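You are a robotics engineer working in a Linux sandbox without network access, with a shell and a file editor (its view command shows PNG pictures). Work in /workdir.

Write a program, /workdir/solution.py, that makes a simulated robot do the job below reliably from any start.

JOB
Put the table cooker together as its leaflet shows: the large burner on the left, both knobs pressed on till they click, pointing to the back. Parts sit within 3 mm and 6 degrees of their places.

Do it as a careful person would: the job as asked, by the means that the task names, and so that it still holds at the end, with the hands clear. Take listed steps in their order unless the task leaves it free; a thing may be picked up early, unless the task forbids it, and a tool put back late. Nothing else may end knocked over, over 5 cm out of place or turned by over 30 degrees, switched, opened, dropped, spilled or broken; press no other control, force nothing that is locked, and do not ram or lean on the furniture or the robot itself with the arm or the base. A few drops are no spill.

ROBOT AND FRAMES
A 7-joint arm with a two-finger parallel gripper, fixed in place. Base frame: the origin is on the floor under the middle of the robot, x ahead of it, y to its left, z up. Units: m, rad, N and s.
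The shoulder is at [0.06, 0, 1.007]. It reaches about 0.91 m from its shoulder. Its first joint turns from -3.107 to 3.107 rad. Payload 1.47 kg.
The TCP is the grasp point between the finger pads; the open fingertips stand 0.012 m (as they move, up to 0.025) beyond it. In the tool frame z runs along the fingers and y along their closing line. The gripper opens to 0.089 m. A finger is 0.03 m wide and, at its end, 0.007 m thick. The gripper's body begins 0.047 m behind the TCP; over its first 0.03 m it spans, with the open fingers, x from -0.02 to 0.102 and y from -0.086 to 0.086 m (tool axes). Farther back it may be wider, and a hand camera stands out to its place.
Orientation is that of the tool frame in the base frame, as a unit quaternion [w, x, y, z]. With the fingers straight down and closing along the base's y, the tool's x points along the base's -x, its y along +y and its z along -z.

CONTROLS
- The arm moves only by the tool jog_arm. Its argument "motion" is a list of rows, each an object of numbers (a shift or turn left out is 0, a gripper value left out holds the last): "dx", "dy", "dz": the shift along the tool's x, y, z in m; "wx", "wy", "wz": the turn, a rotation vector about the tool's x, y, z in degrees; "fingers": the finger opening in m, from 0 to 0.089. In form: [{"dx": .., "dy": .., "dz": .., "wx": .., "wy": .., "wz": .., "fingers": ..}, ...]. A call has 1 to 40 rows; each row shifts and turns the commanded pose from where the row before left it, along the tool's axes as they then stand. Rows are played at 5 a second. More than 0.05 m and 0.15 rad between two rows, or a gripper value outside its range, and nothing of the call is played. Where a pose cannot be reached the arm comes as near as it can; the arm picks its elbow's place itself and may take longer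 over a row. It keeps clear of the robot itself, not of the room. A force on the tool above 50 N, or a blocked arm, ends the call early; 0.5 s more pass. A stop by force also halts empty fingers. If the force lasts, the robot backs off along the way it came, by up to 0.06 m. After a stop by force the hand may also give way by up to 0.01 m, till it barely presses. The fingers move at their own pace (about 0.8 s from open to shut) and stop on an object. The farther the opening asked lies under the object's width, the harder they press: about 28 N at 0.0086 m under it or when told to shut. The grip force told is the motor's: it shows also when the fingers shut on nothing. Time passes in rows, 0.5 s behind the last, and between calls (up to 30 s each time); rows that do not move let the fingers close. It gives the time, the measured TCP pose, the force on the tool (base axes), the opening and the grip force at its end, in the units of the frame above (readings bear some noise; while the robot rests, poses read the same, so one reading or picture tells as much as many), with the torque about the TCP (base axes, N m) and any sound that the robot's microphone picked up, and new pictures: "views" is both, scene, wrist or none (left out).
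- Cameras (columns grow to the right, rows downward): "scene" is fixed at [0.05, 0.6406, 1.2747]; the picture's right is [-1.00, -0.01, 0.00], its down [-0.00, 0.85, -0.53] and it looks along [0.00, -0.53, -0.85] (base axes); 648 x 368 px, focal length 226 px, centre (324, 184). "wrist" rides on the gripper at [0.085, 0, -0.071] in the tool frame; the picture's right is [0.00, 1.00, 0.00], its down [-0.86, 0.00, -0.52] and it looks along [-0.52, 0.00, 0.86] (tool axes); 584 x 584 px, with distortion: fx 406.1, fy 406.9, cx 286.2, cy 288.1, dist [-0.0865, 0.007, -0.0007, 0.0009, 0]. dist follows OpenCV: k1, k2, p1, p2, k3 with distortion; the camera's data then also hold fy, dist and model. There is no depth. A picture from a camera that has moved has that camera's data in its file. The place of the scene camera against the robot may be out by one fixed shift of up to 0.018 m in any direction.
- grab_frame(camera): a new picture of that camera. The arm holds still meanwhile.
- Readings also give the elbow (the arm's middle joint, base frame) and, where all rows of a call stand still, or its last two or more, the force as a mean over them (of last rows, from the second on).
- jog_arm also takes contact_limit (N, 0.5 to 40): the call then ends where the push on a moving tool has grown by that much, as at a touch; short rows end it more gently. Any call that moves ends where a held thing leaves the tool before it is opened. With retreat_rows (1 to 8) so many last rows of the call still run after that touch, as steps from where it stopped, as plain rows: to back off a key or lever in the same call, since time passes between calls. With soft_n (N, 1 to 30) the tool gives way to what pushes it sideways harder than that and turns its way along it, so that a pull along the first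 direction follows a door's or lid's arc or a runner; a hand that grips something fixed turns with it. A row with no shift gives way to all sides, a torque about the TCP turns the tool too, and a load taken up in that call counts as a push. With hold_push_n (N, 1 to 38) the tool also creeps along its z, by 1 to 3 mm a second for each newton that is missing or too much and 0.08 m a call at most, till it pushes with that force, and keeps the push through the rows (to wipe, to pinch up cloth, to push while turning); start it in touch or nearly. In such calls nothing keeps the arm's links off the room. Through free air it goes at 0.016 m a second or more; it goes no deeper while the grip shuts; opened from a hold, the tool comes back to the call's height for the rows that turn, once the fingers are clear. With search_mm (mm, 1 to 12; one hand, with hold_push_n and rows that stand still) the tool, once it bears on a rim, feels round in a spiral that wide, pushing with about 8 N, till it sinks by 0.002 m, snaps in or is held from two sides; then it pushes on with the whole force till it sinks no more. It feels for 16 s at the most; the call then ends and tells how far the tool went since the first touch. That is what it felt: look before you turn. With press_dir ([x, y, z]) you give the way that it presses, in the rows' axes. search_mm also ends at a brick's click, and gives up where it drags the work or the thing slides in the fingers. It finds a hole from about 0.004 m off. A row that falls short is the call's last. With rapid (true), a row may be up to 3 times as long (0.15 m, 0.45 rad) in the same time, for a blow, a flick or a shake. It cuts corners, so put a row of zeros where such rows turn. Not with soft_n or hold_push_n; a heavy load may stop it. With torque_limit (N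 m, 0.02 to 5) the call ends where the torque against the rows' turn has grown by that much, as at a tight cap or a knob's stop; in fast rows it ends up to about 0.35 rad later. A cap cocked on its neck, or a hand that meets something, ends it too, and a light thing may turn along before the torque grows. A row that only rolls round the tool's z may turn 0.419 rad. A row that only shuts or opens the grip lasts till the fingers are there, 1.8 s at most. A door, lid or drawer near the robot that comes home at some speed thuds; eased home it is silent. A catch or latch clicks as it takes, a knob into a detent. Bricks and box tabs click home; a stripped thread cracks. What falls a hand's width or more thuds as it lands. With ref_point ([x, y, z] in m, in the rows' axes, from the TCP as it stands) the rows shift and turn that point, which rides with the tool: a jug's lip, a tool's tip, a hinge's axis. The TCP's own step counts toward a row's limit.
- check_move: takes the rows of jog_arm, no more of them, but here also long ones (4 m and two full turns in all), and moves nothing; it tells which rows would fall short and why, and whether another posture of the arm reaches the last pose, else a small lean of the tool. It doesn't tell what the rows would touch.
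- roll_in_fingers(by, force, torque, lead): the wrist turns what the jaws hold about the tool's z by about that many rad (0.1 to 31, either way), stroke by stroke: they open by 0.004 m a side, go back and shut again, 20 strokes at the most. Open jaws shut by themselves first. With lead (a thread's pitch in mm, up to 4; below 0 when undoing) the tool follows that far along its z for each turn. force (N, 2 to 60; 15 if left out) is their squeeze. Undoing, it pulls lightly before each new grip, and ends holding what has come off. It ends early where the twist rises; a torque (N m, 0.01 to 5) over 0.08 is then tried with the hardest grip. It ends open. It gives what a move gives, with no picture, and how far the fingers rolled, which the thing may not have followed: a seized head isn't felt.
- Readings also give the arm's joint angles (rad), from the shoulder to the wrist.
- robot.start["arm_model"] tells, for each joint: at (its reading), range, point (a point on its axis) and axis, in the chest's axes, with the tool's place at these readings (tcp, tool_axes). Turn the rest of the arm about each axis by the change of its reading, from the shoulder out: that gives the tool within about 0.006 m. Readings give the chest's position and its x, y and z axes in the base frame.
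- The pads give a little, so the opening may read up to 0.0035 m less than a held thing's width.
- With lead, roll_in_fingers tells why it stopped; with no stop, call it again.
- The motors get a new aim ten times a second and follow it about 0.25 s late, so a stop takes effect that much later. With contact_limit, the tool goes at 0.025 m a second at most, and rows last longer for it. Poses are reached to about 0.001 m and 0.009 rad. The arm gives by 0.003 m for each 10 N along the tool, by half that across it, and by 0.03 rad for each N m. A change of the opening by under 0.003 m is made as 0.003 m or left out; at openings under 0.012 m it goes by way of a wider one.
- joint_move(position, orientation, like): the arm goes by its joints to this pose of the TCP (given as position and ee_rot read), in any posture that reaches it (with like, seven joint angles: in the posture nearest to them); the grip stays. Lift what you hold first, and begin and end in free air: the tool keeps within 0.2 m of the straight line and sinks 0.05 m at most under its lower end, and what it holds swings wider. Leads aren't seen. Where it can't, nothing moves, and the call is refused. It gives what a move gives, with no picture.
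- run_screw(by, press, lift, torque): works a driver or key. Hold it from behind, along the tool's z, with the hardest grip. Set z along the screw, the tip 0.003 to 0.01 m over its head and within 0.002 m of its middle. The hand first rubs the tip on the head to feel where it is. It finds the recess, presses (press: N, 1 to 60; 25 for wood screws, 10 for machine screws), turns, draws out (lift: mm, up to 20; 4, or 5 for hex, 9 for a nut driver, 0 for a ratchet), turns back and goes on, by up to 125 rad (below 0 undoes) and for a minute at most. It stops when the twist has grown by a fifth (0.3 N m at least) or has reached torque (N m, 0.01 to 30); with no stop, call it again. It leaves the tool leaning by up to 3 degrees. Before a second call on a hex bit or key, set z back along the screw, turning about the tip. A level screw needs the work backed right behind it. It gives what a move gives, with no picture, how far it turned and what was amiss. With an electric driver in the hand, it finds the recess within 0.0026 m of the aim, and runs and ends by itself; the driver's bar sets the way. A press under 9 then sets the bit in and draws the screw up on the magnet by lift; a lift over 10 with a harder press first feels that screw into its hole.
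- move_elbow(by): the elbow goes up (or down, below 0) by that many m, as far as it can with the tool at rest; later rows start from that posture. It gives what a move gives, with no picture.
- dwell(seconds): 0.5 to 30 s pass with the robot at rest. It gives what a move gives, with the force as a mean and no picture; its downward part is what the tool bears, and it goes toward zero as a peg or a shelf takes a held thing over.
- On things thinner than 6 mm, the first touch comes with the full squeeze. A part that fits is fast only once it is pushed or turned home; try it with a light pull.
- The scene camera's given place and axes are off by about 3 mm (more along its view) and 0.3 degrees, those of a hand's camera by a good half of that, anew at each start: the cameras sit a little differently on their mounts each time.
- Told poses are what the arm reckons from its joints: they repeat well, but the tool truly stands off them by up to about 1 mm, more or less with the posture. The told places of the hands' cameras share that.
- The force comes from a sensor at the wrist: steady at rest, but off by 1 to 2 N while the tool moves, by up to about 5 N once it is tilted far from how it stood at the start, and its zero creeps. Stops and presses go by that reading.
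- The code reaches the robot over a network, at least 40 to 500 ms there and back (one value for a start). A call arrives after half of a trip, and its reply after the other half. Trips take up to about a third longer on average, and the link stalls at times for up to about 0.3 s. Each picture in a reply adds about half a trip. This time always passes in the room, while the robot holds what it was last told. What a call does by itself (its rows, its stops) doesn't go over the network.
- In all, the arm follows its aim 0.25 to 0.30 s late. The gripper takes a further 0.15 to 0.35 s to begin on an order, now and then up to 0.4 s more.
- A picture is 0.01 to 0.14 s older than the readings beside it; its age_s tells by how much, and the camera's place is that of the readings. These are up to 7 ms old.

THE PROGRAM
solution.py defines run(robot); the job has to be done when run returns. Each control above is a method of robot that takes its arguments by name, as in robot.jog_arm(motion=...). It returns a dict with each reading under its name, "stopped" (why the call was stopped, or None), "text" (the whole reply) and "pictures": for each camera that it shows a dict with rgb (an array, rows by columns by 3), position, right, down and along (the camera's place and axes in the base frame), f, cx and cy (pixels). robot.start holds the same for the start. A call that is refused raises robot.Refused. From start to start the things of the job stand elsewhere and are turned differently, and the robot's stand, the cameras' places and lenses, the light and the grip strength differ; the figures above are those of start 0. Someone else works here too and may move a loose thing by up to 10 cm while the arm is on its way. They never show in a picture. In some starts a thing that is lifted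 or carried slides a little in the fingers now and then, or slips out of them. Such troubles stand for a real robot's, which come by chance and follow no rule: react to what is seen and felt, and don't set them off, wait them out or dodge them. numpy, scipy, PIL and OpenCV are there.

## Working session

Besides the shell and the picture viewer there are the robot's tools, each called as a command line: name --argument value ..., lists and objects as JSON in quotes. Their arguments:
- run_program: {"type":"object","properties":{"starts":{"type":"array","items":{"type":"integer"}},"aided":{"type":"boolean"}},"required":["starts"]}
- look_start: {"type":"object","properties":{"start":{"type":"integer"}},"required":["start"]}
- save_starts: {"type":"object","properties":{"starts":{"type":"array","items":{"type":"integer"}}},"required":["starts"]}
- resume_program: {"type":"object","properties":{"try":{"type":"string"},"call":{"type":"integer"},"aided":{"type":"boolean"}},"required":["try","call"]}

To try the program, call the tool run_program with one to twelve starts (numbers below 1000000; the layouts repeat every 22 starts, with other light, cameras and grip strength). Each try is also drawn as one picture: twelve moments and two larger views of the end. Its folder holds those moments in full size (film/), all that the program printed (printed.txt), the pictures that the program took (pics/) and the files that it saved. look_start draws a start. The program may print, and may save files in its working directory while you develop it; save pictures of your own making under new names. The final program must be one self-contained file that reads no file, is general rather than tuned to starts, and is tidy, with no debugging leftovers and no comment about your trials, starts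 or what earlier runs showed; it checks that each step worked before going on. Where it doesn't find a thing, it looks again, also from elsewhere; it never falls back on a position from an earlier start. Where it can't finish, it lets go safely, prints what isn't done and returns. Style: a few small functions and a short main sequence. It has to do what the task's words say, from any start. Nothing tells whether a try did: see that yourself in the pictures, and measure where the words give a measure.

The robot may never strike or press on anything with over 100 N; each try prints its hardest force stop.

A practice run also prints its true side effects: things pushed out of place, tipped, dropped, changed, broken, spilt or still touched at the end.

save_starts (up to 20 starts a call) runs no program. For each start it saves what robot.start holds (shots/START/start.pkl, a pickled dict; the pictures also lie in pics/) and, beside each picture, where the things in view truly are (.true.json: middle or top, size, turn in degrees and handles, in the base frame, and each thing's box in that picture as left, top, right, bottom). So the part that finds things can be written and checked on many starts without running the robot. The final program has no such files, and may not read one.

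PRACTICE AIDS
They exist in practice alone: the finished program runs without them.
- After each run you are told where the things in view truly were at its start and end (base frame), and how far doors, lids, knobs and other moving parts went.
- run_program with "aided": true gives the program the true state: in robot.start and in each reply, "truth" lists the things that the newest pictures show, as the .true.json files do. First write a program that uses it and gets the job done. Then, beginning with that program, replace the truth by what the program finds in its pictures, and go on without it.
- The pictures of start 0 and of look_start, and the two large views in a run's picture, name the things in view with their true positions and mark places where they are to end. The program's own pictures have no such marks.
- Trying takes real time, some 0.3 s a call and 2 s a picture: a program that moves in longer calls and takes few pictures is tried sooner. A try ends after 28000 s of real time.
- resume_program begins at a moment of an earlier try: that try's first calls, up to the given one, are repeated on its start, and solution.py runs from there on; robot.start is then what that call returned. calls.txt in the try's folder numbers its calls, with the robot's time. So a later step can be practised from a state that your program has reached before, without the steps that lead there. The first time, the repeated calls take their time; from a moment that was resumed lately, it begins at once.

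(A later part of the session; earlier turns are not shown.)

```bash
cd /workdir; cat build.sh dev/trace.py dev/drops_tail.py dl.py show.py; ls -la runs/013_start*/ | head -80; cat tab.txt | head -50
```

```text
#!/bin/sh
# build.sh [main file]
cd /workdir && cat src/[a-y]_*.py ${1:+dev/$1} > solution.py


# ======== dev tracing
import pickle, time, functools
LOG = []; STATE = {}
np.set_printoptions(suppress=True, linewidth=200, precision=2)
def six(T): return (untwist(T) / [MM, MM, MM, DEG, DEG, DEG]).round(1)
def where(T):
    C = STATE['job'].cooker
    return "%s T%.0f" % ((apply(inv(C), T[:3, 3]) / MM).round(1), tilt(T) / DEG)
OUT = []
def P(*a): OUT.append(' '.join(map(str, ("%5.0f" % STATE['job'].arm.reading['clock'], *a))))
def wrap(owner, name, after):
    f = owner[name] if isinstance(owner, dict) else getattr(owner, name)
    @functools.wraps(f)
    def g(*a, **k):
        STATE.setdefault('stack', []).append(name)
        try: r = f(*a, **k)
        finally: STATE['stack'].pop()
        after(r, *a, **k); return r
    if isinstance(owner, dict): owner[name] = g
    else: setattr(owner, name, g)
G = globals()
def _jog(r, arm, rows, **o):
    STATE['calls'] = STATE.get('calls', 0) + (len(rows) + 39) // 40
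    t = arm.reading['text']
    extra = [l for l in t.split('\n') if any(w in l.lower() for w in ('short', 'sound', 'heard', 'click', 'thud'))]
    if (arm.reading['stopped'] and 'contact_limit' not in o and 'hold_push_n' not in o) or extra:
        P('   JOG#%d' % STATE['calls'], STATE['stack'][-2:], 'stopped:', arm.reading['stopped'], 'F', np.round(arm.reading['wrist_force'], 1), 'gap %.1f' % (arm.opening / MM), [e[:160] for e in extra])
wrap(Arm, 'jog', _jog)
def _unfold(r, arm, goal): STATE['calls'] = STATE.get('calls', 0) + 1
wrap(Arm, 'unfold', _unfold)
def _pic(v, arm):
    v.n = STATE['calls']; v.raw = arm.reading['pictures']['wrist']; v.opening = arm.opening; v.truth = arm.reading.get('truth')
    LOG.append(dict(kind='pic', n=v.n, pic=v.raw, mount=arm.mount, tool=v.tool, opening=arm.opening, stack=list(STATE['stack']), q=arm.reading['joint angles'], truth=v.truth))
wrap(Arm, 'picture', _pic)
def verr(name, pose, view):
    tr = [t for t in (view.truth or []) if t['name'] == name]
    if not tr: return ''
    part = next(p for p in LEAFLET_ORDER if p.name == name)
    top = {'cap': 11.5, 'ish': 13, 'ort': 58, 'zel': 8, 'nob': 26.4, 'ase': 41, 'ing': 10}[name[-3:]]
    c = apply(pose, [0, 0, top / 2 * MM]); t = min(tr, key=lambda t: norm(c - t['centre']))
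    return '| err %s tilt %.0f/%s' % (((c - t['centre']) / MM).round(1), tilt(pose) / DEG, t.get('tilt'))
def _hand(r, move, view):
    e = view.tool @ inv(move.hold); pads = view.tool @ shift(fingertip(move.width) * Z)
    P('   in_hand pic', view.n, 'd', six(inv(pads) @ r[0] @ inv(e) @ pads), 'share %.2f' % r[1], verr(move.part.name, r[0], view))
    LOG.append(dict(kind='fit', n=[view.n], name=move.part.name, guess=e, pose=r[0], share=r[1], stack=['hand'], width=move.width, hold=move.hold))
wrap(G, 'in_hand', _hand)
def _fit(r, solid, guess, views, spread, *a, **k):
    st = STATE['stack']
    if 'best_fit' not in st and 'in_hand' not in st:
        name = next((p.name for p in LEAFLET_ORDER if p.solid is solid), 'sockets')
        P('   fit', st[-1], name, 'pic', views[0].n, 'd', six(inv(guess) @ r[0]), 'share %.2f' % r[1], verr(name, r[0], views[0]))
        LOG.append(dict(kind='fit', n=[v.n for v in views], name=name, guess=guess, pose=r[0], share=r[1], stack=list(st)))
wrap(G, 'fit', _fit)
wrap(G, 'best_fit', lambda *a, **k: None)
def _rec(r, lead, views, *a):
    P('  recognise', r.part.name, where(r.pose), 'score %.2f' % r.score, 'pics', [v.n for v in views], verr(r.part.name, r.pose, views[-1]))
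    LOG.append(dict(kind='fit', n=[v.n for v in views], name=r.part.name, guess=lead.pose, pose=r.pose, share=r.score, stack=['recognise']))
wrap(G, 'recognise', _rec)
wrap(G, 'calibrate', lambda r, *a: P('calibrate', r[0][:3, 3].round(4).tolist(), six(r[1]), round(r[2], 2)))
def _plan(m, thing, goals, cooker, known, clutter, *a):
    if m is None: return P('  plan: none')
    f = lambda T: "lean %.0f roll %.0f spare %.0f" % (180 - tilt(T) / DEG, posture(T)[5] / DEG, spare_reach(T) / MM)
    P('  plan: pitch %.0f w %.0f | pick' % (180 - tilt(m.hold) / DEG, m.width / MM), f(m.start @ m.hold), 'crowd %.1f' % crowding(m.start @ m.hold, m.width, cooker, known, clutter), '| put', where(m.goal), f(m.goal @ m.hold))
wrap(G, 'plan', _plan)
wrap(Arm, 'grip', lambda r, arm, o: P('   grip#%d' % STATE['calls'], 'gap %.1f' % (arm.opening / MM), 'N', arm.reading['gripper_force'], 'F', np.round(arm.reading['wrist_force'], 1)) if o == 0 else None)
wrap(Arm, 'approach', lambda r, arm, goal, *a: P('   approach#%d' % STATE['calls'], STATE['stack'][-1], 'miss', ((arm.pose[:3, 3] - goal[:3, 3]) / MM).round(1), six(inv(goal) @ arm.pose)[3:], 'stopped' if arm.reading['stopped'] else ''))
wrap(Arm, 'press', lambda r, arm, force, **o: P('   press#%d' % STATE['calls'], force, o, where(arm.pose), 'F', np.round(arm.reading['wrist_force'], 1), arm.clicked, arm.reading['text'][:250].replace('\n', ' / ') if o else ''))
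def _sweep(r, arm, goals, **o):
    m = norm(arm.pose[:3, 3] - goals[-1][:3, 3])
    if m > .004: P('   SWEEP missed by %.0f' % (m / MM), STATE['stack'][-2:], np.round(arm.reading['joint angles'], 2), arm.reading['text'][:200])
wrap(Arm, 'sweep', _sweep)
for n in ('pick', 'carry', 'insert', 'sits', 'examine', 'click_on'): wrap(Job, n, lambda r, *a, n=n: P('  FAIL %s ->' % n, r, '#%d' % STATE['calls']) if not r else None)
for n in ('line_up', 'feel_top', 'let_go', 'look', 'set_down'): wrap(Job, n, lambda *a, **k: None)
wrap(Job, 'survey', lambda r, job, *a: P('survey', len(job.leads), 'leads #%d' % STATE['calls']))
def _inst(r, job, part, place):
    P('DONE', part.name, '#%d' % STATE['calls'], 'q3 %.2f' % job.arm.reading['joint angles'][2])
    pickle.dump({k: v for k, v in dict(cooker=job.cooker, wood=job.wood, mount=job.arm.mount, leads=[(l.part.name, l.pose, l.score) for l in job.leads], seated=[(l.part.name, l.pose) for l in job.seated], calls=STATE['calls']).items()}, open('state%d.pkl' % len(job.seated), 'wb'))
wrap(Job, 'install', _inst)
_init = Job.__init__
def init(self, robot):
    _init(self, robot); STATE['job'] = self
Job.__init__ = init
_run = run
def run(robot):
    try: _run(robot)
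    finally:
        job = STATE['job']
        pickle.dump(dict(log=LOG, cooker=job.cooker, wood=job.wood), open('log.pkl', 'wb'))
        open('trace.txt', 'w').write('\n'.join(OUT) + '\n')
        print('END seated', len(job.seated), 'fails', sum('FAIL' in l for l in OUT), 'searches', sum('search_mm' in l for l in OUT))

DROP_AT = [[0.391, 0.018, 1.103], [0.411, 0.123, 1.034], [0.238, 0.367, 1.031], [0.361, 0.038, 1.109], [0.192, 0.441, 1.105], [0.382, -0.082, 1.093]]
_carry = Job.carry
def carry(self, move, goal):
    if STATE.get('drop') and norm(goal[:2, 3] - STATE['seat'][:2]) < .002:
        STATE['drop'] = False; rng = STATE['rng']; arm = self.arm
        route = self.route(goal @ move.hold, apply(inv(move.hold), move.part.solid.skin))
        leg = rng.choice(3, p=[.35, .4, .25]); f = rng.uniform(.3, 1) if leg != 1 else rng.uniform(0, .9)
        if leg: arm.sweep(route[:leg])
        a, b = posture(arm.pose), posture(route[leg]); L = norm(route[leg][:3, 3] - arm.pose[:3, 3]) + 1e-6
        arm.sweep([from_posture(a + (b - a) * max(0, f - .03 / L))])
        arm.sweep([from_posture(a + (b - a) * min(1, f + .03 / L))], fingers=move.width + .012)
        arm.jog([{}] * 3); P('DROP', move.part.name, 'leg', leg, where(arm.pose @ inv(move.hold)))
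        here = arm.pose; arm.sweep([shift(.04 * Z) @ here]); arm.grip(0)
        v = self.picture(); at = apply(here @ inv(move.hold), move.part.solid.centre)
        tr = sorted((t for t in v.truth if t['name'] == move.part.name), key=lambda t: norm(at - t['centre']))[:1]
        P('LANDED', move.part.name, 'from', (apply(inv(self.cooker), at) / MM).round(), [((apply(inv(self.cooker), t['centre']) / MM).round(), t['tilt']) for t in tr])
        self.suspect(move.part, here @ inv(move.hold)); STATE['keep'] = True
        return False
    return _carry(self, move, goal)
Job.carry = carry
_suspect = Job.suspect
def suspect(self, part, pose):
    if STATE.pop('keep', False): return
    _suspect(self, part, pose)
Job.suspect = suspect
_install = Job.install
def install(self, part, place):
    if not any(norm(np.array(p) - self.arm.robot.start['position']) < .002 for p in DROP_AT): return _install(self, part, place)
    STATE.setdefault('rng', np.random.default_rng(int(self.cooker[0, 3] * 1e6)))
    key = tuple(place[:2].round(3))
    if key in STATE.setdefault('lost', set()) and part is not SUPPORT and part is not KNOB: return
    STATE['drop'] = True; STATE['seat'] = apply(self.cooker, place)
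    try: _install(self, part, place)
    except GiveUp as e:
        P('GIVEUP', e); print('GIVEUP', e)
        if 'base' in part.name or 'ring' in part.name: STATE['lost'].add(key)
Job.install = install
# dev helpers
import glob,pickle,time,cv2,numpy as np
for f in sorted(glob.glob('/workdir/src/[a-y]_*.py')): exec(compile(open(f).read(),f,'exec'),globals())
def logs():
    for f in sorted(glob.glob('/workdir/runs/00[89]_*/log.pkl')):
        L=pickle.load(open(f,'rb')); L['start']=int(f.split('start')[1].split('/')[0])
        for l in L['log']: l['view']=View(l['pic'],L['mount'],l['tool'],l['opening'])
        C=L['cooker'].copy(); C[2,3]=.818
        L['cooker'],L['mount'],L['share']=calibrate(C,[l['view'] for l in L['log'] if l['tag']=='cal'][-5:],.005)
        for l in L['log']: l['view'].pose=l['view'].told@L['mount']
        L['survey']=[l['view'] for l in L['log'] if l['tag']=='survey']
        c=[l for l in L['log'] if isinstance(l['tag'],dict)]
        L['close']=[(a['tag'],[a['view'],b['view']]) for a,b in zip(c[::2],c[1::2])]
        yield L
def crop(view,items,size=240,span=None,label=''):
    solid,T=items[0]
    c=view.project(apply(T,solid.centre)); 
    half=span or max(1.25*np.abs(view.project(apply(T,solid.skin))-c).max(),12)
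    k=size/2/half
    M=np.array([[k,0,size/2-k*c[0]],[0,k,size/2-k*c[1]]])
    im=cv2.warpAffine(view.rgb.clip(0,255).astype(np.uint8)[...,::-1].copy(),M,(size,size),flags=cv2.INTER_CUBIC)
    for solid,T in items:
        o=solid.outline(apply(inv(T),view.eye));p=o[:,:3];s=o[:,6]>.5; P=apply(T,p); ok=view.shows(P)
        for q,sil in zip(view.project(P[ok]),s[ok]):
            u=(M@[*q,1]); cv2.circle(im,(int(u[0]*8),int(u[1]*8)),7,(0,0,255) if sil else (255,200,0),-1,cv2.LINE_AA,3)
    cv2.putText(im,label,(3,13),0,.42,(0,0,0),3);cv2.putText(im,label,(3,13),0,.42,(0,255,255),1)
    return im
def sheet(ims,n,name='/workdir/v.png'):
    ims=list(ims)
    while len(ims)%n: ims.append(ims[0]*0)
    cv2.imwrite(name,np.vstack([np.hstack(ims[i:i+n]) for i in range(0,len(ims),n)]))
def runlog(name):
    L=pickle.load(open(sorted(glob.glob(f'/workdir/runs/{name}*/log.pkl'),key=len)[0],'rb'))
    L['views']={}
    for l in L['log']:
        if l['kind']=='pic':
            v=View(l['pic'],l['mount'],l['tool'],l['opening']); v.opening=l['opening']; v.q=l['q']; v.truth=l.get('truth')
            if L['cooker'] is not None: v.screens.append((L['cooker'],FURNITURE[:1]))
            L['views'][l['n']]=v
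    L['fits']=[l for l in L['log'] if l['kind']=='fit']
    return L
def solid_of(name): return next((p.solid for p in LEAFLET_ORDER if p.name==name),SOCKET_SHAPES)
def part_of(name): return next(p for p in LEAFLET_ORDER if p.name==name)
from dl import *
import sys,re
L=runlog(sys.argv[1]); ims=[]; size=int(sys.argv[3]) if len(sys.argv)>3 else 300
for f in L['fits']:
    for n in f['n']:
        lab=f"{n} {f['stack'][-1]} {f['name']}"
        if re.search(sys.argv[2],lab): ims.append(crop(L['views'][n],[(solid_of(f['name']),f['pose'])],size,label=lab+' %.2f'%f['share']))
sheet(ims[:24],min(len(ims),1800//size))
runs/013_start10/:
total 1860
drwxr-xr-x  2 agent agent    4096 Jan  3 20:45 .
drwxr-xr-x 41 agent agent    4096 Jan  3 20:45 ..
-rw-r--r--  1 agent agent    7176 Jan  1  1970 calls.txt
-rw-r--r--  1 agent agent 1685233 Jan  1  1970 film.png
-rw-r--r--  1 agent agent      33 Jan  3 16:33 printed.txt
-rw-r--r--  1 agent agent   62908 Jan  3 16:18 solution.py
-rw-r--r--  1 agent agent    8101 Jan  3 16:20 state1.pkl
-rw-r--r--  1 agent agent    7763 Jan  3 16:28 state10.pkl
-rw-r--r--  1 agent agent    7745 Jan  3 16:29 state11.pkl
-rw-r--r--  1 agent agent    7741 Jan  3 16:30 state12.pkl
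-rw-r--r--  1 agent agent    7707 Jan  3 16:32 state13.pkl
-rw-r--r--  1 agent agent    7700 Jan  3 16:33 state14.pkl
-rw-r--r--  1 agent agent    7908 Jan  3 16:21 state2.pkl
-rw-r--r--  1 agent agent    7889 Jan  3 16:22 state3.pkl
-rw-r--r--  1 agent agent    7870 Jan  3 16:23 state4.pkl
-rw-r--r--  1 agent agent    7851 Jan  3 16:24 state5.pkl
-rw-r--r--  1 agent agent    7832 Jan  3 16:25 state6.pkl
-rw-r--r--  1 agent agent    7813 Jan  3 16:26 state7.pkl
-rw-r--r--  1 agent agent    7803 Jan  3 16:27 state8.pkl
-rw-r--r--  1 agent agent    7788 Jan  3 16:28 state9.pkl
-rw-r--r--  1 agent agent   13875 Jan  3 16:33 trace.txt

runs/013_start11/:
total 2024
drwxr-xr-x  2 agent agent    4096 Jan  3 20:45 .
drwxr-xr-x 41 agent agent    4096 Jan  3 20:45 ..
-rw-r--r--  1 agent agent    8356 Jan  1  1970 calls.txt
-rw-r--r--  1 agent agent 1828217 Jan  1  1970 film.png
-rw-r--r--  1 agent agent      33 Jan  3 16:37 printed.txt
-rw-r--r--  1 agent agent   62908 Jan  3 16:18 solution.py
-rw-r--r--  1 agent agent    8805 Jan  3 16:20 state1.pkl
-rw-r--r--  1 agent agent    8108 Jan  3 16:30 state10.pkl
-rw-r--r--  1 agent agent    8101 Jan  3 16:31 state11.pkl
-rw-r--r--  1 agent agent    7728 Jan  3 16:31 state12.pkl
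-rw-r--r--  1 agent agent    7709 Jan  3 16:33 state13.pkl
-rw-r--r--  1 agent agent    7497 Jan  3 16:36 state14.pkl
-rw-r--r--  1 agent agent    8787 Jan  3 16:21 state2.pkl
-rw-r--r--  1 agent agent    8768 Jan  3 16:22 state3.pkl
-rw-r--r--  1 agent agent    8568 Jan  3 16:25 state4.pkl
-rw-r--r--  1 agent agent    8195 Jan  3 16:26 state5.pkl
-rw-r--r--  1 agent agent    8176 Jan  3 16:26 state6.pkl
-rw-r--r--  1 agent agent    8157 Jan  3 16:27 state7.pkl
-rw-r--r--  1 agent agent    8150 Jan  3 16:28 state8.pkl
-rw-r--r--  1 agent agent    8136 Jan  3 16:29 state9.pkl
-rw-r--r--  1 agent agent   16328 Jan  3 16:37 trace.txt

runs/013_start12/:
total 1768
drwxr-xr-x  2 agent agent    4096 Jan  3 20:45 .
drwxr-xr-x 41 agent agent    4096 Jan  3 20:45 ..
-rw-r--r--  1 agent agent    7053 Jan  1  1970 calls.txt
-rw-r--r--  1 agent agent 1589634 Jan  1  1970 film.png
-rw-r--r--  1 agent agent      33 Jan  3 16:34 printed.txt
-rw-r--r--  1 agent agent   62908 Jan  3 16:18 solution.py
-rw-r--r--  1 agent agent    7749 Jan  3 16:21 state1.pkl
-rw-r--r--  1 agent agent    6868 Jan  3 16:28 state10.pkl
-rw-r--r--  1 agent agent    6850 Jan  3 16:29 state11.pkl
-rw-r--r--  1 agent agent    6831 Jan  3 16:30 state12.pkl
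-rw-r--r--  1 agent agent    6812 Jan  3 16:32 state13.pkl
-rw-r--r--  1 agent agent    6793 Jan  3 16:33 state14.pkl
-rw-r--r--  1 agent agent    7735 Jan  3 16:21 state2.pkl
-rw-r--r--  1 agent agent    7716 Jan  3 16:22 state3.pkl
-rw-r--r--  1 agent agent    7697 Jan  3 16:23 state4.pkl
-rw-r--r--  1 agent agent    7678 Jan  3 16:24 state5.pkl
-rw-r--r--  1 agent agent    7659 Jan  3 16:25 state6.pkl
-rw-r--r--  1 agent agent    7640 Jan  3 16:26 state7.pkl
-rw-r--r--  1 agent agent    6903 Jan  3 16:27 state8.pkl
-rw-r--r--  1 agent agent    6884 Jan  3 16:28 state9.pkl
-rw-r--r--  1 agent agent   13647 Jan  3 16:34 trace.txt

runs/013_start13/:
total 1808
drwxr-xr-x  2 agent agent    4096 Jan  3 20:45 .
drwxr-xr-x 41 agent agent    4096 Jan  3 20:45 ..
-rw-r--r--  1 agent agent   13311 Jan  1  1970 calls.txt
-rw-r--r--  1 agent agent 1617696 Jan  1  1970 film.png
-rw-r--r--  1 agent agent      69 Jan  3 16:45 printed.txt
-rw-r--r--  1 agent agent   62908 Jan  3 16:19 solution.py
== start 0 body [0.558, 0.454, 0.793] -50.0 [0.38, 0.231, 0.082] tcp [0.2361, 0.3349, 1.0249] [0.001, 0.0, 1.0, 0.0] scenecam [0.05   0.6406 1.2747] 225.9 (368, 648, 3) wf 406.1 (584, 584, 3) chest [-0.0, -0.0001, 1.0069]
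   cooker parts board     0.000  -0.060 z 0.740 0.752 yaw     0 tilt 0 size [0.9, 0.335, 0.012] r=0.61 
   drip dish             -0.436  -0.160 z 0.752 0.765 yaw   136 tilt 0 size [0.101, 0.101, 0.013] r=0.69 
   drip dish              0.443  -0.178 z 0.752 0.765 yaw   140 tilt 0 size [0.101, 0.101, 0.013] r=0.65 
   gas knob              -0.034  -0.185 z 0.752 0.778 yaw   -35 tilt 0 size [0.034, 0.034, 0.026] r=0.49 
   gas knob               0.030  -0.186 z 0.752 0.778 yaw    35 tilt 0 size [0.034, 0.034, 0.026] r=0.49 
   knob bezel            -0.095  -0.184 z 0.752 0.760 yaw     0 tilt 0 size [0.042, 0.042, 0.008] r=0.50 
   knob bezel             0.092  -0.186 z 0.752 0.760 yaw     0 tilt 0 size [0.042, 0.042, 0.008] r=0.49 
   large burner base     -0.286  -0.063 z 0.752 0.793 yaw  -179 tilt 0 size [0.058, 0.058, 0.041] r=0.69 
   large burner cap       0.168  -0.187 z 0.752 0.763 yaw     0 tilt 0 size [0.058, 0.057, 0.012] r=0.51 
   large flame ring       0.264  -0.193 z 0.752 0.762 yaw     0 tilt 0 size [0.058, 0.055, 0.01] r=0.54 
   pan support            0.338   0.058 z 0.752 0.810 yaw    14 tilt 0 size [0.146, 0.146, 0.058] r=0.79 
   small burner base      0.315  -0.099 z 0.752 0.793 yaw   127 tilt 0 size [0.044, 0.044, 0.041] r=0.64 
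   small burner cap      -0.171  -0.184 z 0.752 0.763 yaw     0 tilt 0 size [0.044, 0.043, 0.012] r=0.53 
   small flame ring      -0.267  -0.219 z 0.752 0.762 yaw   111 tilt 0 size [0.044, 0.042, 0.01] r=0.54 
== start 1 body [0.539, 0.335, 0.793] -51.0 [0.38, 0.231, 0.082] tcp [0.4326, 0.173, 1.025] [0.0, 0.0, 1.0, 0.0] scenecam [ 0.226  -0.6362  1.2802] 267.5 (368, 648, 3) wf 406.1 (584, 584, 3) chest [0.0001, -0.0, 1.0071]
   cooker parts board    -0.000  -0.060 z 0.740 0.752 yaw     0 tilt 0 size [0.9, 0.335, 0.012] r=0.52 
   drip dish             -0.431  -0.150 z 0.752 0.765 yaw   115 tilt 0 size [0.101, 0.101, 0.013] r=0.58 
   drip dish              0.459  -0.172 z 0.734 0.779 yaw  -136 tilt 13 size [0.101, 0.101, 0.013] r=0.65 
   gas knob              -0.032  -0.186 z 0.752 0.778 yaw   -35 tilt 0 size [0.034, 0.034, 0.026] r=0.40 
   gas knob               0.032  -0.186 z 0.752 0.778 yaw    35 tilt 0 size [0.034, 0.034, 0.026] r=0.40 
   knob bezel            -0.154  -0.163 z 0.752 0.760 yaw   -98 tilt 0 size [0.042, 0.042, 0.008] r=0.43 
   knob bezel             0.093  -0.186 z 0.752 0.760 yaw     0 tilt 0 size [0.042, 0.042, 0.008] r=0.42 
   large burner base     -0.265  -0.107 z 0.752 0.793 yaw     0 tilt 0 size [0.058, 0.058, 0.041] r=0.53 
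   large burner cap       0.170  -0.163 z 0.752 0.763 yaw    -3 tilt 0 size [0.058, 0.057, 0.012] r=0.47 
   large flame ring       0.247  -0.194 z 0.752 0.762 yaw   -98 tilt 0 size [0.058, 0.055, 0.01] r=0.48 
   pan support           -0.405   0.024 z 0.752 0.810 yaw  -160 tilt 0 size [0.146, 0.146, 0.058] r=0.71 
   pan support            0.390   0.047 z 0.752 0.810 yaw   113 tilt 0 size [0.146, 0.146, 0.058] r=0.76 
   small burner base      0.250  -0.111 z 0.752 0.793 yaw   -55 tilt 0 size [0.044, 0.044, 0.041] r=0.55 
   small burner cap      -0.158  -0.238 z 0.736 0.771 yaw   152 tilt 24 size [0.044, 0.043, 0.012] r=0.36 
   small flame ring      -0.250  -0.242 z 0.737 0.767 yaw   -65 tilt 21 size [0.044, 0.042, 0.01] r=0.40 
== start 2 NO BODY [('drip dish', [0.178, 0.694, 0.758]), ('large burner base', [0.281, 0.557, 0.773]), ('large flame ring', [0.582, 0.139, 0.757]), ('large burner cap', [0.515, 0.193, 0.758]), ('pan support', [0.39, 0.723, 0.781]), ('knob bezel', [0.365, 0.41, 0.756]), ('drip dish', [0.751, 0.014, 0.757]), ('small burner base', [0.845, 0.026, 0.76]), ('small flame ring', [0.197, 0.519, 0.752]), ('small burner cap', [0.337, 0.485, 0.758]), ('pan support', [0.818, 0.274, 0.775]), ('knob bezel', [0.486, 0.269, 0.756]), ('gas knob', [0.357, 0.33, 0.759]), ('gas knob', [0.446, 0.315, 0.765])]
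== start 3 NO BODY [('drip dish', [0.047, 0.636, 0.758]), ('large burner base', [0.2, 0.549, 0.773]), ('large flame ring', [0.55, 0.142, 0.757]), ('large burner cap', [0.48, 0.207, 0.758]), ('pan support', [0.239, 0.759, 0.781]), ('knob bezel', [0.28, 0.377, 0.756]), ('drip dish', [0.69, 0.115, 0.758]), ('small burner base', [0.605, 0.207, 0.773]), ('small flame ring', [0.132, 0.434, 0.753]), ('small burner cap', [0.185, 0.395, 0.756]), ('pan support', [0.83, 0.262, 0.775]), ('knob bezel', [0.422, 0.257, 0.756]), ('gas knob', [0.326, 0.338, 0.765]), ('gas knob', [0.375, 0.296, 0.765])]
== start 4 NO BODY [('drip dish', [0.206, 0.657, 0.758]), ('large burner base', [0.281, 0.565, 0.773]), ('large flame ring', [0.611, 0.142, 0.757]), ('large burner cap', [0.544, 0.21, 0.758]), ('pan support', [0.282, 0.794, 0.775]), ('knob bezel', [0.319, 0.445, 0.756]), ('drip dish', [0.737, 0.106, 0.758]), ('small burner base', [0.671, 0.237, 0.773]), ('small flame ring', [0.222, 0.523, 0.757]), ('small burner cap', [0.261, 0.403, 0.754]), ('pan support', [0.88, 0.237, 0.781]), ('knob bezel', [0.488, 0.263, 0.756]), ('gas knob', [0.397, 0.348, 0.765]), ('gas knob', [0.443, 0.304, 0.765])]
== start 5 body [0.644, 0.063, 0.793] -85.0 [0.38, 0.231, 0.082] tcp [0.3908, 0.018, 1.1028] [0.0, 0.0, 1.0, 0.0] scenecam [0.4063 0.497  1.2734] 197.3 (368, 648, 3) wf 406.1 (584, 584, 3) chest [0.0001, 0.0001, 1.0068]
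   cooker parts board    -0.000  -0.060 z 0.740 0.752 yaw     0 tilt 0 size [0.9, 0.335, 0.012] r=0.53 
   drip dish             -0.421  -0.212 z 0.752 0.765 yaw   -35 tilt 0 size [0.101, 0.101, 0.013] r=0.57 
   drip dish              0.412  -0.141 z 0.752 0.765 yaw    91 tilt 0 size [0.101, 0.101, 0.013] r=0.60 
   gas knob              -0.033  -0.185 z 0.752 0.778 yaw   -35 tilt 0 size [0.034, 0.034, 0.026] r=0.40 
   gas knob               0.031  -0.185 z 0.752 0.778 yaw    35 tilt 0 size [0.034, 0.034, 0.026] r=0.40 
   knob bezel            -0.094  -0.186 z 0.752 0.760 yaw     0 tilt 0 size [0.042, 0.042, 0.008] r=0.42 
   knob bezel             0.092  -0.186 z 0.752 0.760 yaw     0 tilt 0 size [0.042, 0.042, 0.008] r=0.41 
   large burner base     -0.262  -0.021 z 0.752 0.793 yaw  -157 tilt 0 size [0.058, 0.058, 0.041] r=0.63 
   large burner cap       0.169  -0.185 z 0.752 0.763 yaw     0 tilt 0 size [0.058, 0.057, 0.012] r=0.43 
   large flame ring       0.264  -0.191 z 0.752 0.762 yaw     0 tilt 0 size [0.058, 0.055, 0.01] r=0.47 
   pan support           -0.434   0.004 z 0.737 0.813 yaw   -74 tilt 7 size [0.146, 0.146, 0.058] r=0.74 
   pan support            0.314   0.014 z 0.752 0.810 yaw  -175 tilt 0 size [0.146, 0.146, 0.058] r=0.67 
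   small burner base      0.319  -0.110 z 0.752 0.793 yaw   162 tilt 0 size [0.044, 0.044, 0.041] r=0.57 
   small burner cap      -0.188  -0.178 z 0.752 0.763 yaw   146 tilt 0 size [0.044, 0.043, 0.012] r=0.46 
   small flame ring      -0.267  -0.221 z 0.752 0.762 yaw   -62 tilt 0 size [0.044, 0.042, 0.01] r=0.46 
```

```bash
cd /workdir; for s in 5 6 7 8 13 14; do echo "=== $s"; grep -E "DROP|LANDED|GIVEUP|DONE|FAIL|survey" runs/013_start$s/trace.txt | cut -c1-170 | awk '{k=$2" "$3; if(k==p){n++}else{if(n)print "   ...x" n; n=0; print}; p=k}'; done
```

```text
=== 5
   60 survey 38 leads #25
   94 DROP drip dish leg 0 [-418.4 -223.9    5.5] T0
   98 LANDED drip dish from [-418. -224.   12.] [(array([-427., -236.,  -60.]), 0)]
  147 DONE drip dish #65 q3 0.29
  166   FAIL pick -> False #72
  207 DROP drip dish leg 0 [ 386.9 -168.2   29.3] T0
  211 LANDED drip dish from [ 387. -168.   36.] [(array([ 389., -159.,  -60.]), 0)]
  257 DONE drip dish #115 q3 0.20
  290 DROP large burner base leg 2 [-96.7   0.   27.8] T0
  295 LANDED large burner base from [-97.   0.  48.] [(array([-98.,  -0.,  22.]), 0)]
=== 6
   51 survey 36 leads #25
   82 DROP drip dish leg 1 [-387.5 -146.9   29.4] T0
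   85 LANDED drip dish from [-388. -147.   36.] [(array([-398., -154.,  -60.]), 0)]
  123 DONE drip dish #64 q3 0.34
  152 DROP drip dish leg 1 [300.1 -71.8  29.9] T0
  155 LANDED drip dish from [300. -72.  36.] [(array([345., -74., -60.]), 0)]
  203 DONE drip dish #108 q3 0.20
  231 DROP large burner base leg 2 [-97.2  -0.1  27.1] T0
  234 LANDED large burner base from [-97.   0.  48.] [(array([-97.,   0.,  22.]), 0)]
  270 DONE large burner base #150 q3 0.51
  296 DROP small burner base leg 0 [ 271.4 -126.6   54.6] T1
  299 LANDED small burner base from [ 272. -127.   75.] [(array([ 223., -161.,  -46.]), 125)]
  318   FAIL examine -> None #176
   ...x3
  372 survey 32 leads #198
  387   FAIL examine -> None #202
   ...x3
  441 survey 32 leads #222
  454   FAIL examine -> None #226
   ...x3
  512 survey 29 leads #246
  527   FAIL examine -> None #250
   ...x3
  564 GIVEUP no loose small burner base was found
  594 DROP large flame ring leg 1 [ 217.2 -143.6   56.4] T0
  597 LANDED large flame ring from [ 217. -144.   61.] [(array([ 223., -100.,  -61.]), 180)]
  644 DONE large flame ring #305 q3 0.70
  672 DROP large burner cap leg 1 [ 37.1 -62.4  56.6] T0
  676 LANDED large burner cap from [ 37. -62.  60.] [(array([ 67., -83.,  10.]), 9)]
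  725 DONE large burner cap #351 q3 -0.30
  755 DROP pan support leg 1 [-277.3    2.7   58.9] T0
  758 LANDED pan support from [-277.    3.   88.] [(array([-265.,  -26.,  -37.]), 0)]
  814 DONE pan support #395 q3 -0.25
  824   FAIL examine -> None #400
  860 DROP pan support leg 0 [412.8  52.1  65.7] T7
  863 LANDED pan support from [416.  52.  94.] [(array([382.,  20., -37.]), 0)]
  928 DONE pan support #442 q3 -0.46
  957 DROP knob bezel leg 1 [ -55.5 -122.5   72.5] T0
  960 LANDED knob bezel from [ -56. -122.   76.] [(array([ -68., -148.,  -62.]), 0)]
  984 GIVEUP the knob bezel lies where it can't be taken
   ...x1
 1030 DROP gas knob leg 0 [ -32.5 -197.3   70.9] T0
 1033 LANDED gas knob from [ -32. -197.   84.] [(array([ -34., -193.,  -53.]), 0)]
 1082 DONE gas knob #527 q3 0.26
 1112 DROP gas knob leg 1 [  35.7 -141.2   71.6] T0
 1115 LANDED gas knob from [  36. -141.   84.] [(array([-40., -99.,  21.]), 0)]
 1182 DONE gas knob #581 q3 0.14
=== 7
   61 survey 39 leads #27
   97 DROP drip dish leg 1 [-329.4  -89.1   29.9] T0
  101 LANDED drip dish from [-329.  -89.   36.] [(array([-333.,  -84.,  -60.]), 0)]
  142 DONE drip dish #68 q3 0.46
  154   FAIL examine -> None #73
  190 DROP drip dish leg 2 [96.9 -0.1 27.1] T0
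  194 LANDED drip dish from [97. -0. 34.] [(array([98., -0.,  6.]), 0)]
  236 DONE drip dish #114 q3 0.22
  266 DROP large burner base leg 2 [-96.7  -0.5  26.8] T0
  270 LANDED large burner base from [-97.  -0.  47.] [(array([-97.,   0.,  22.]), 0)]
  310 DONE large burner base #156 q3 0.49
  341 DROP small burner base leg 2 [98.   0.1 27.4] T0
  345 LANDED small burner base from [98.  0. 48.] [(array([98.,  0., 22.]), 0)]
  384 DONE small burner base #196 q3 0.39
  417 DROP large flame ring leg 2 [-97.4  -0.3  55.6] T0
  421 LANDED large flame ring from [-97.  -0.  61.] [(array([-98.,   0.,  31.]), 0)]
  474 DONE large flame ring #242 q3 -0.41
  504 DROP small flame ring leg 1 [-258.2 -102.5   55.8] T0
  508 LANDED small flame ring from [-258. -102.   61.] [(array([-264., -110.,  -61.]), 0)]
  552 DONE small flame ring #284 q3 -0.46
  580 DROP large burner cap leg 0 [ 170.6 -197.1   12.3] T0
  584 LANDED large burner cap from [ 171. -197.   16.] [(array([ 168., -192.,  -60.]), 0)]
  600   FAIL pick -> False #308
  651 DONE large burner cap #334 q3 -0.03
  682 DROP small burner cap leg 1 [72.2 -8.1 57.1] T0
  686 LANDED small burner cap from [72. -8. 61.] [(array([ 38., -21.,  13.]), 23)]
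  734 DONE small burner cap #378 q3 0.11
  767 DROP pan support leg 0 [-307.9   41.7   55.5] T0
  770 LANDED pan support from [-308.   41.   84.] [(array([-303.,   39.,  -37.]), 10)]
  817 DONE pan support #417 q3 0.44
  851 DROP pan support leg 0 [407.6  33.8  71.6] T0
  855 LANDED pan support from [408.  34. 101.] [(array([391.,  10., -37.]), 0)]
  900 DONE pan support #456 q3 -0.06
  932 DROP knob bezel leg 2 [-39.5 -99.1  27.4] T0
  936 LANDED knob bezel from [-39. -99.  31.] [(array([-40., -99.,   4.]), 0)]
  981 DONE knob bezel #498 q3 0.12
  991   FAIL examine -> None #503
 1022 DROP knob bezel leg 1 [ 52.4 -99.   71.6] T0
 1026 LANDED knob bezel from [ 52. -99.  75.] [(array([ 89., -98.,   4.]), 0)]
 1036   FAIL examine -> None #525
   ...x3
 1085 survey 16 leads #545
 1098   FAIL examine -> None #549
   ...x3
 1150 survey 16 leads #569
 1164   FAIL examine -> None #573
   ...x3
 1229 survey 16 leads #599
 1241   FAIL examine -> None #603
   ...x3
 1276 GIVEUP no loose knob bezel was found
 1306 DROP gas knob leg 1 [ -38.5 -117.3   71.8] T0
 1310 LANDED gas knob from [ -38. -117.   85.] [(array([ -34., -151.,  -53.]), 0)]
 1380 DONE gas knob #667 q3 0.26
 1427 DROP gas knob leg 0 [  32.1 -196.9   47.3] T0
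 1431 LANDED gas knob from [  32. -197.   60.] [(array([  35., -194.,  -53.]), 0)]
 1488 DONE gas knob #720 q3 0.27
=== 8
   52 survey 44 leads #25
   85 DROP drip dish leg 2 [-96.6   0.8  27.3] T0
   88 LANDED drip dish from [-97.   1.  34.] [(array([-98.,   1.,   6.]), 0)]
  124 DONE drip dish #64 q3 0.32
  135   FAIL examine -> None #69
  167 DROP drip dish leg 1 [263.5 -31.4  31.7] T4
  170 LANDED drip dish from [264. -31.  38.] [(array([261.,  -7., -47.]), 17)]
  207 DONE drip dish #108 q3 0.13
  235 DROP large burner base leg 1 [-97.   -0.5  28.7] T0
  238 LANDED large burner base from [-97.  -0.  49.] [(array([-127.,  -16.,   24.]), 0)]
=== 13
   48 survey 38 leads #23
   81 DROP drip dish leg 1 [-108.    -3.    30.1] T0
   84 LANDED drip dish from [-108.   -3.   37.] [(array([-144.,   -7.,   17.]), 13)]
  129 DONE drip dish #66 q3 0.42
  143   FAIL examine -> None #73
  176 DROP drip dish leg 1 [248.4 -47.1  30.4] T0
  179 LANDED drip dish from [248. -47.  37.] [(array([272., -40., -60.]), 0)]
  216 DONE drip dish #112 q3 0.39
  246 DROP large burner base leg 0 [-264.  -116.3    5.7] T0
  249 LANDED large burner base from [-264. -116.   26.] [(array([-265., -115.,  -46.]), 0)]
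  286 DONE large burner base #153 q3 0.10
  314 DROP small burner base leg 2 [97.3  0.1 27.8] T0
  318 LANDED small burner base from [97.  0. 48.] [(array([97.,  0., 22.]), 0)]
  357 DONE small burner base #195 q3 0.07
  383 DROP large flame ring leg 0 [ 278.3 -190.9   56.4] T0
  387 LANDED large flame ring from [ 278. -191.   61.] [(array([ 279., -190.,  -61.]), 0)]
  425 DONE large flame ring #234 q3 0.34
  450 DROP small flame ring leg 0 [-283.2 -214.3   24.4] T0
  454 LANDED small flame ring from [-283. -214.   29.] [(array([-282., -213.,  -62.]), 0)]
  497 DONE small flame ring #275 q3 -0.68
  527 DROP large burner cap leg 1 [101.9 -97.8  57. ] T0
  531 LANDED large burner cap from [102. -98.  61.] [(array([ 110., -102.,    6.]), 0)]
  570 DONE large burner cap #319 q3 0.17
  596 DROP small burner cap leg 0 [-189.4 -211.6   56.5] T0
  600 LANDED small burner cap from [-189. -211.   60.] [(array([-189., -209.,  -60.]), 0)]
  637 DONE small burner cap #358 q3 0.41
  666 DROP pan support leg 0 [-314.1   35.7   25.1] T1
  670 LANDED pan support from [-314.   36.   54.] [(array([-316.,   24.,  -38.]), 0)]
  714 DONE pan support #397 q3 0.69
  749 DROP pan support leg 2 [96.9  0.2 18.8] T0
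  752 LANDED pan support from [97.  0. 48.] [(array([97.,  0., 29.]), 0)]
  797 DONE pan support #437 q3 0.28
  825 DROP knob bezel leg 0 [ -92.9 -198.    71.4] T0
  828 LANDED knob bezel from [ -93. -198.   75.] [(array([ -93., -198.,  -62.]), 0)]
  867 DONE knob bezel #476 q3 0.33
  892 DROP knob bezel leg 0 [  94.3 -197.5   38.4] T0
  895 LANDED knob bezel from [  94. -197.   42.] [(array([  95., -198.,  -62.]), 0)]
  933 DONE knob bezel #515 q3 0.57
  960 DROP gas knob leg 1 [ -40.3 -102.    71.7] T0
  964 LANDED gas knob from [ -40. -102.   85.] [(array([  32., -196.,  -53.]), 0)]
 1032 DONE gas knob #569 q3 0.56
 1041   FAIL examine -> None #574
   ...x3
 1119 survey 8 leads #596
 1133   FAIL examine -> None #602
   ...x3
 1216 survey 8 leads #622
 1230   FAIL examine -> None #628
   ...x3
 1312 survey 8 leads #648
 1323   FAIL examine -> None #652
   ...x3
 1377 GIVEUP no loose gas knob was found
=== 14
   53 survey 37 leads #23
   85 DROP drip dish leg 0 [-443.  -217.8    4.4] T0
   89 LANDED drip dish from [-443. -218.   11.] [(array([-448., -215.,  -60.]), 0)]
  133 DONE drip dish #61 q3 0.37
  162 DROP drip dish leg 0 [ 460.6 -185.3   38.9] T12
  166 LANDED drip dish from [ 462. -185.   45.] [(array([ 430., -177.,  -61.]), 0)]
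  224 DONE drip dish #106 q3 0.14
  254 DROP large burner base leg 1 [-160.9  -29.3   30.8] T0
  258 LANDED large burner base from [-161.  -29.   51.] [(array([-261.,  -68.,  -44.]), 138)]
  368   FAIL examine -> None #181
   ...x2
  539 DONE large burner base #268 q3 0.09
  571 DROP small burner base leg 2 [96.9  0.1 27.8] T0
  575 LANDED small burner base from [97.  0. 48.] [(array([96., -0., 22.]), 0)]
  614 DONE small burner base #308 q3 0.42
  641 DROP large flame ring leg 0 [ 250.3 -197.2   38.8] T0
  645 LANDED large flame ring from [ 250. -197.   44.] [(array([ 250., -198.,  -62.]), 0)]
  746   FAIL insert -> False #359
   ...x10
 2010 GIVEUP the large flame ring would not go into its seat
 2043 DROP small flame ring leg 0 [-339.5 -214.    56. ] T0
 2048 LANDED small flame ring from [-340. -214.   61.] [(array([-340., -211.,  -61.]), 0)]
 2090 DONE small flame ring #875 q3 -0.10
 2119 DROP small burner cap leg 1 [-48.7 -59.3  55.2] T0
 2123 LANDED small burner cap from [-49. -59.  59.] [(array([-64., -68.,  10.]), 11)]
 2163 DONE small burner cap #915 q3 -0.02
 2198 DROP pan support leg 0 [-327.    38.5    7.9] T0
 2201 LANDED pan support from [-327.   38.   37.] [(array([-318.,   37.,  -37.]), 0)]
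 2248 DONE pan support #954 q3 0.36
 2284 DROP pan support leg 2 [97.1  0.1 19.7] T0
 2287 LANDED pan support from [97.  0. 49.] [(array([96., -0., 29.]), 0)]
 2337 DONE pan support #994 q3 -0.08
 2368 DROP knob bezel leg 1 [ -27.9 -105.2   72.3] T0
 2372 LANDED knob bezel from [ -28. -105.   76.] [(array([   2., -125.,    4.]), 0)]
 2383   FAIL examine -> None #1017
   ...x1
 2436 DONE knob bezel #1042 q3 0.55
 2448   FAIL examine -> None #1047
   ...x2
 2488 survey 21 leads #1063
 2501   FAIL examine -> None #1067
   ...x3
 2560 survey 22 leads #1089
 2574   FAIL examine -> None #1093
   ...x1
 2615 DROP knob bezel leg 1 [  35.2 -101.6   72. ] T0
 2619 LANDED knob bezel from [  35. -101.   76.] [(array([  17., -117.,    4.]), 0)]
 2659 DONE knob bezel #1136 q3 0.17
 2688 DROP gas knob leg 0 [ -31.3 -197.6   44.5] T0
 2692 LANDED gas knob from [ -31. -198.   57.] [(array([   9., -192.,  -51.]), 94)]
 2704   FAIL examine -> None #1158
 2751   FAIL pick -> False #1172
   ...x10
 2999 GIVEUP the gas knob would not go into its seat
 3023   FAIL pick -> False #1295
   ...x10
 3300 DROP gas knob leg 1 [  40.  -121.8   71.5] T1
 3304 LANDED gas knob from [  40. -122.   84.] [(array([  45., -154.,  -53.]), 0)]
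 3304 GIVEUP the gas knob would not go into its seat
```

```bash
cd /workdir; find runs -name "log.pkl" | xargs ls -la; du -sh runs shots; ls shots; df -h . | tail -1; nproc
```

```text
-rw-r--r-- 1 agent agent 38995355 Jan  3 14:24 runs/009_start11/log.pkl
-rw-r--r-- 1 agent agent 38995651 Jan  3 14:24 runs/009_start13/log.pkl
-rw-r--r-- 1 agent agent 38992110 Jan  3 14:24 runs/009_start20/log.pkl
-rw-r--r-- 1 agent agent 40021885 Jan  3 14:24 runs/009_start5/log.pkl
-rw-r--r-- 1 agent agent 40031324 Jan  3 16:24 runs/013_start8/log.pkl
358M	runs
82M	shots
0
1
10
11
12
120
13
14
142
15
16
17
18
19
2
20
21
3
32
4
40
42
5
54
6
62
64
7
76
8
9
98
/dev/vda        252G  1.9G   80G   3% /
2
```

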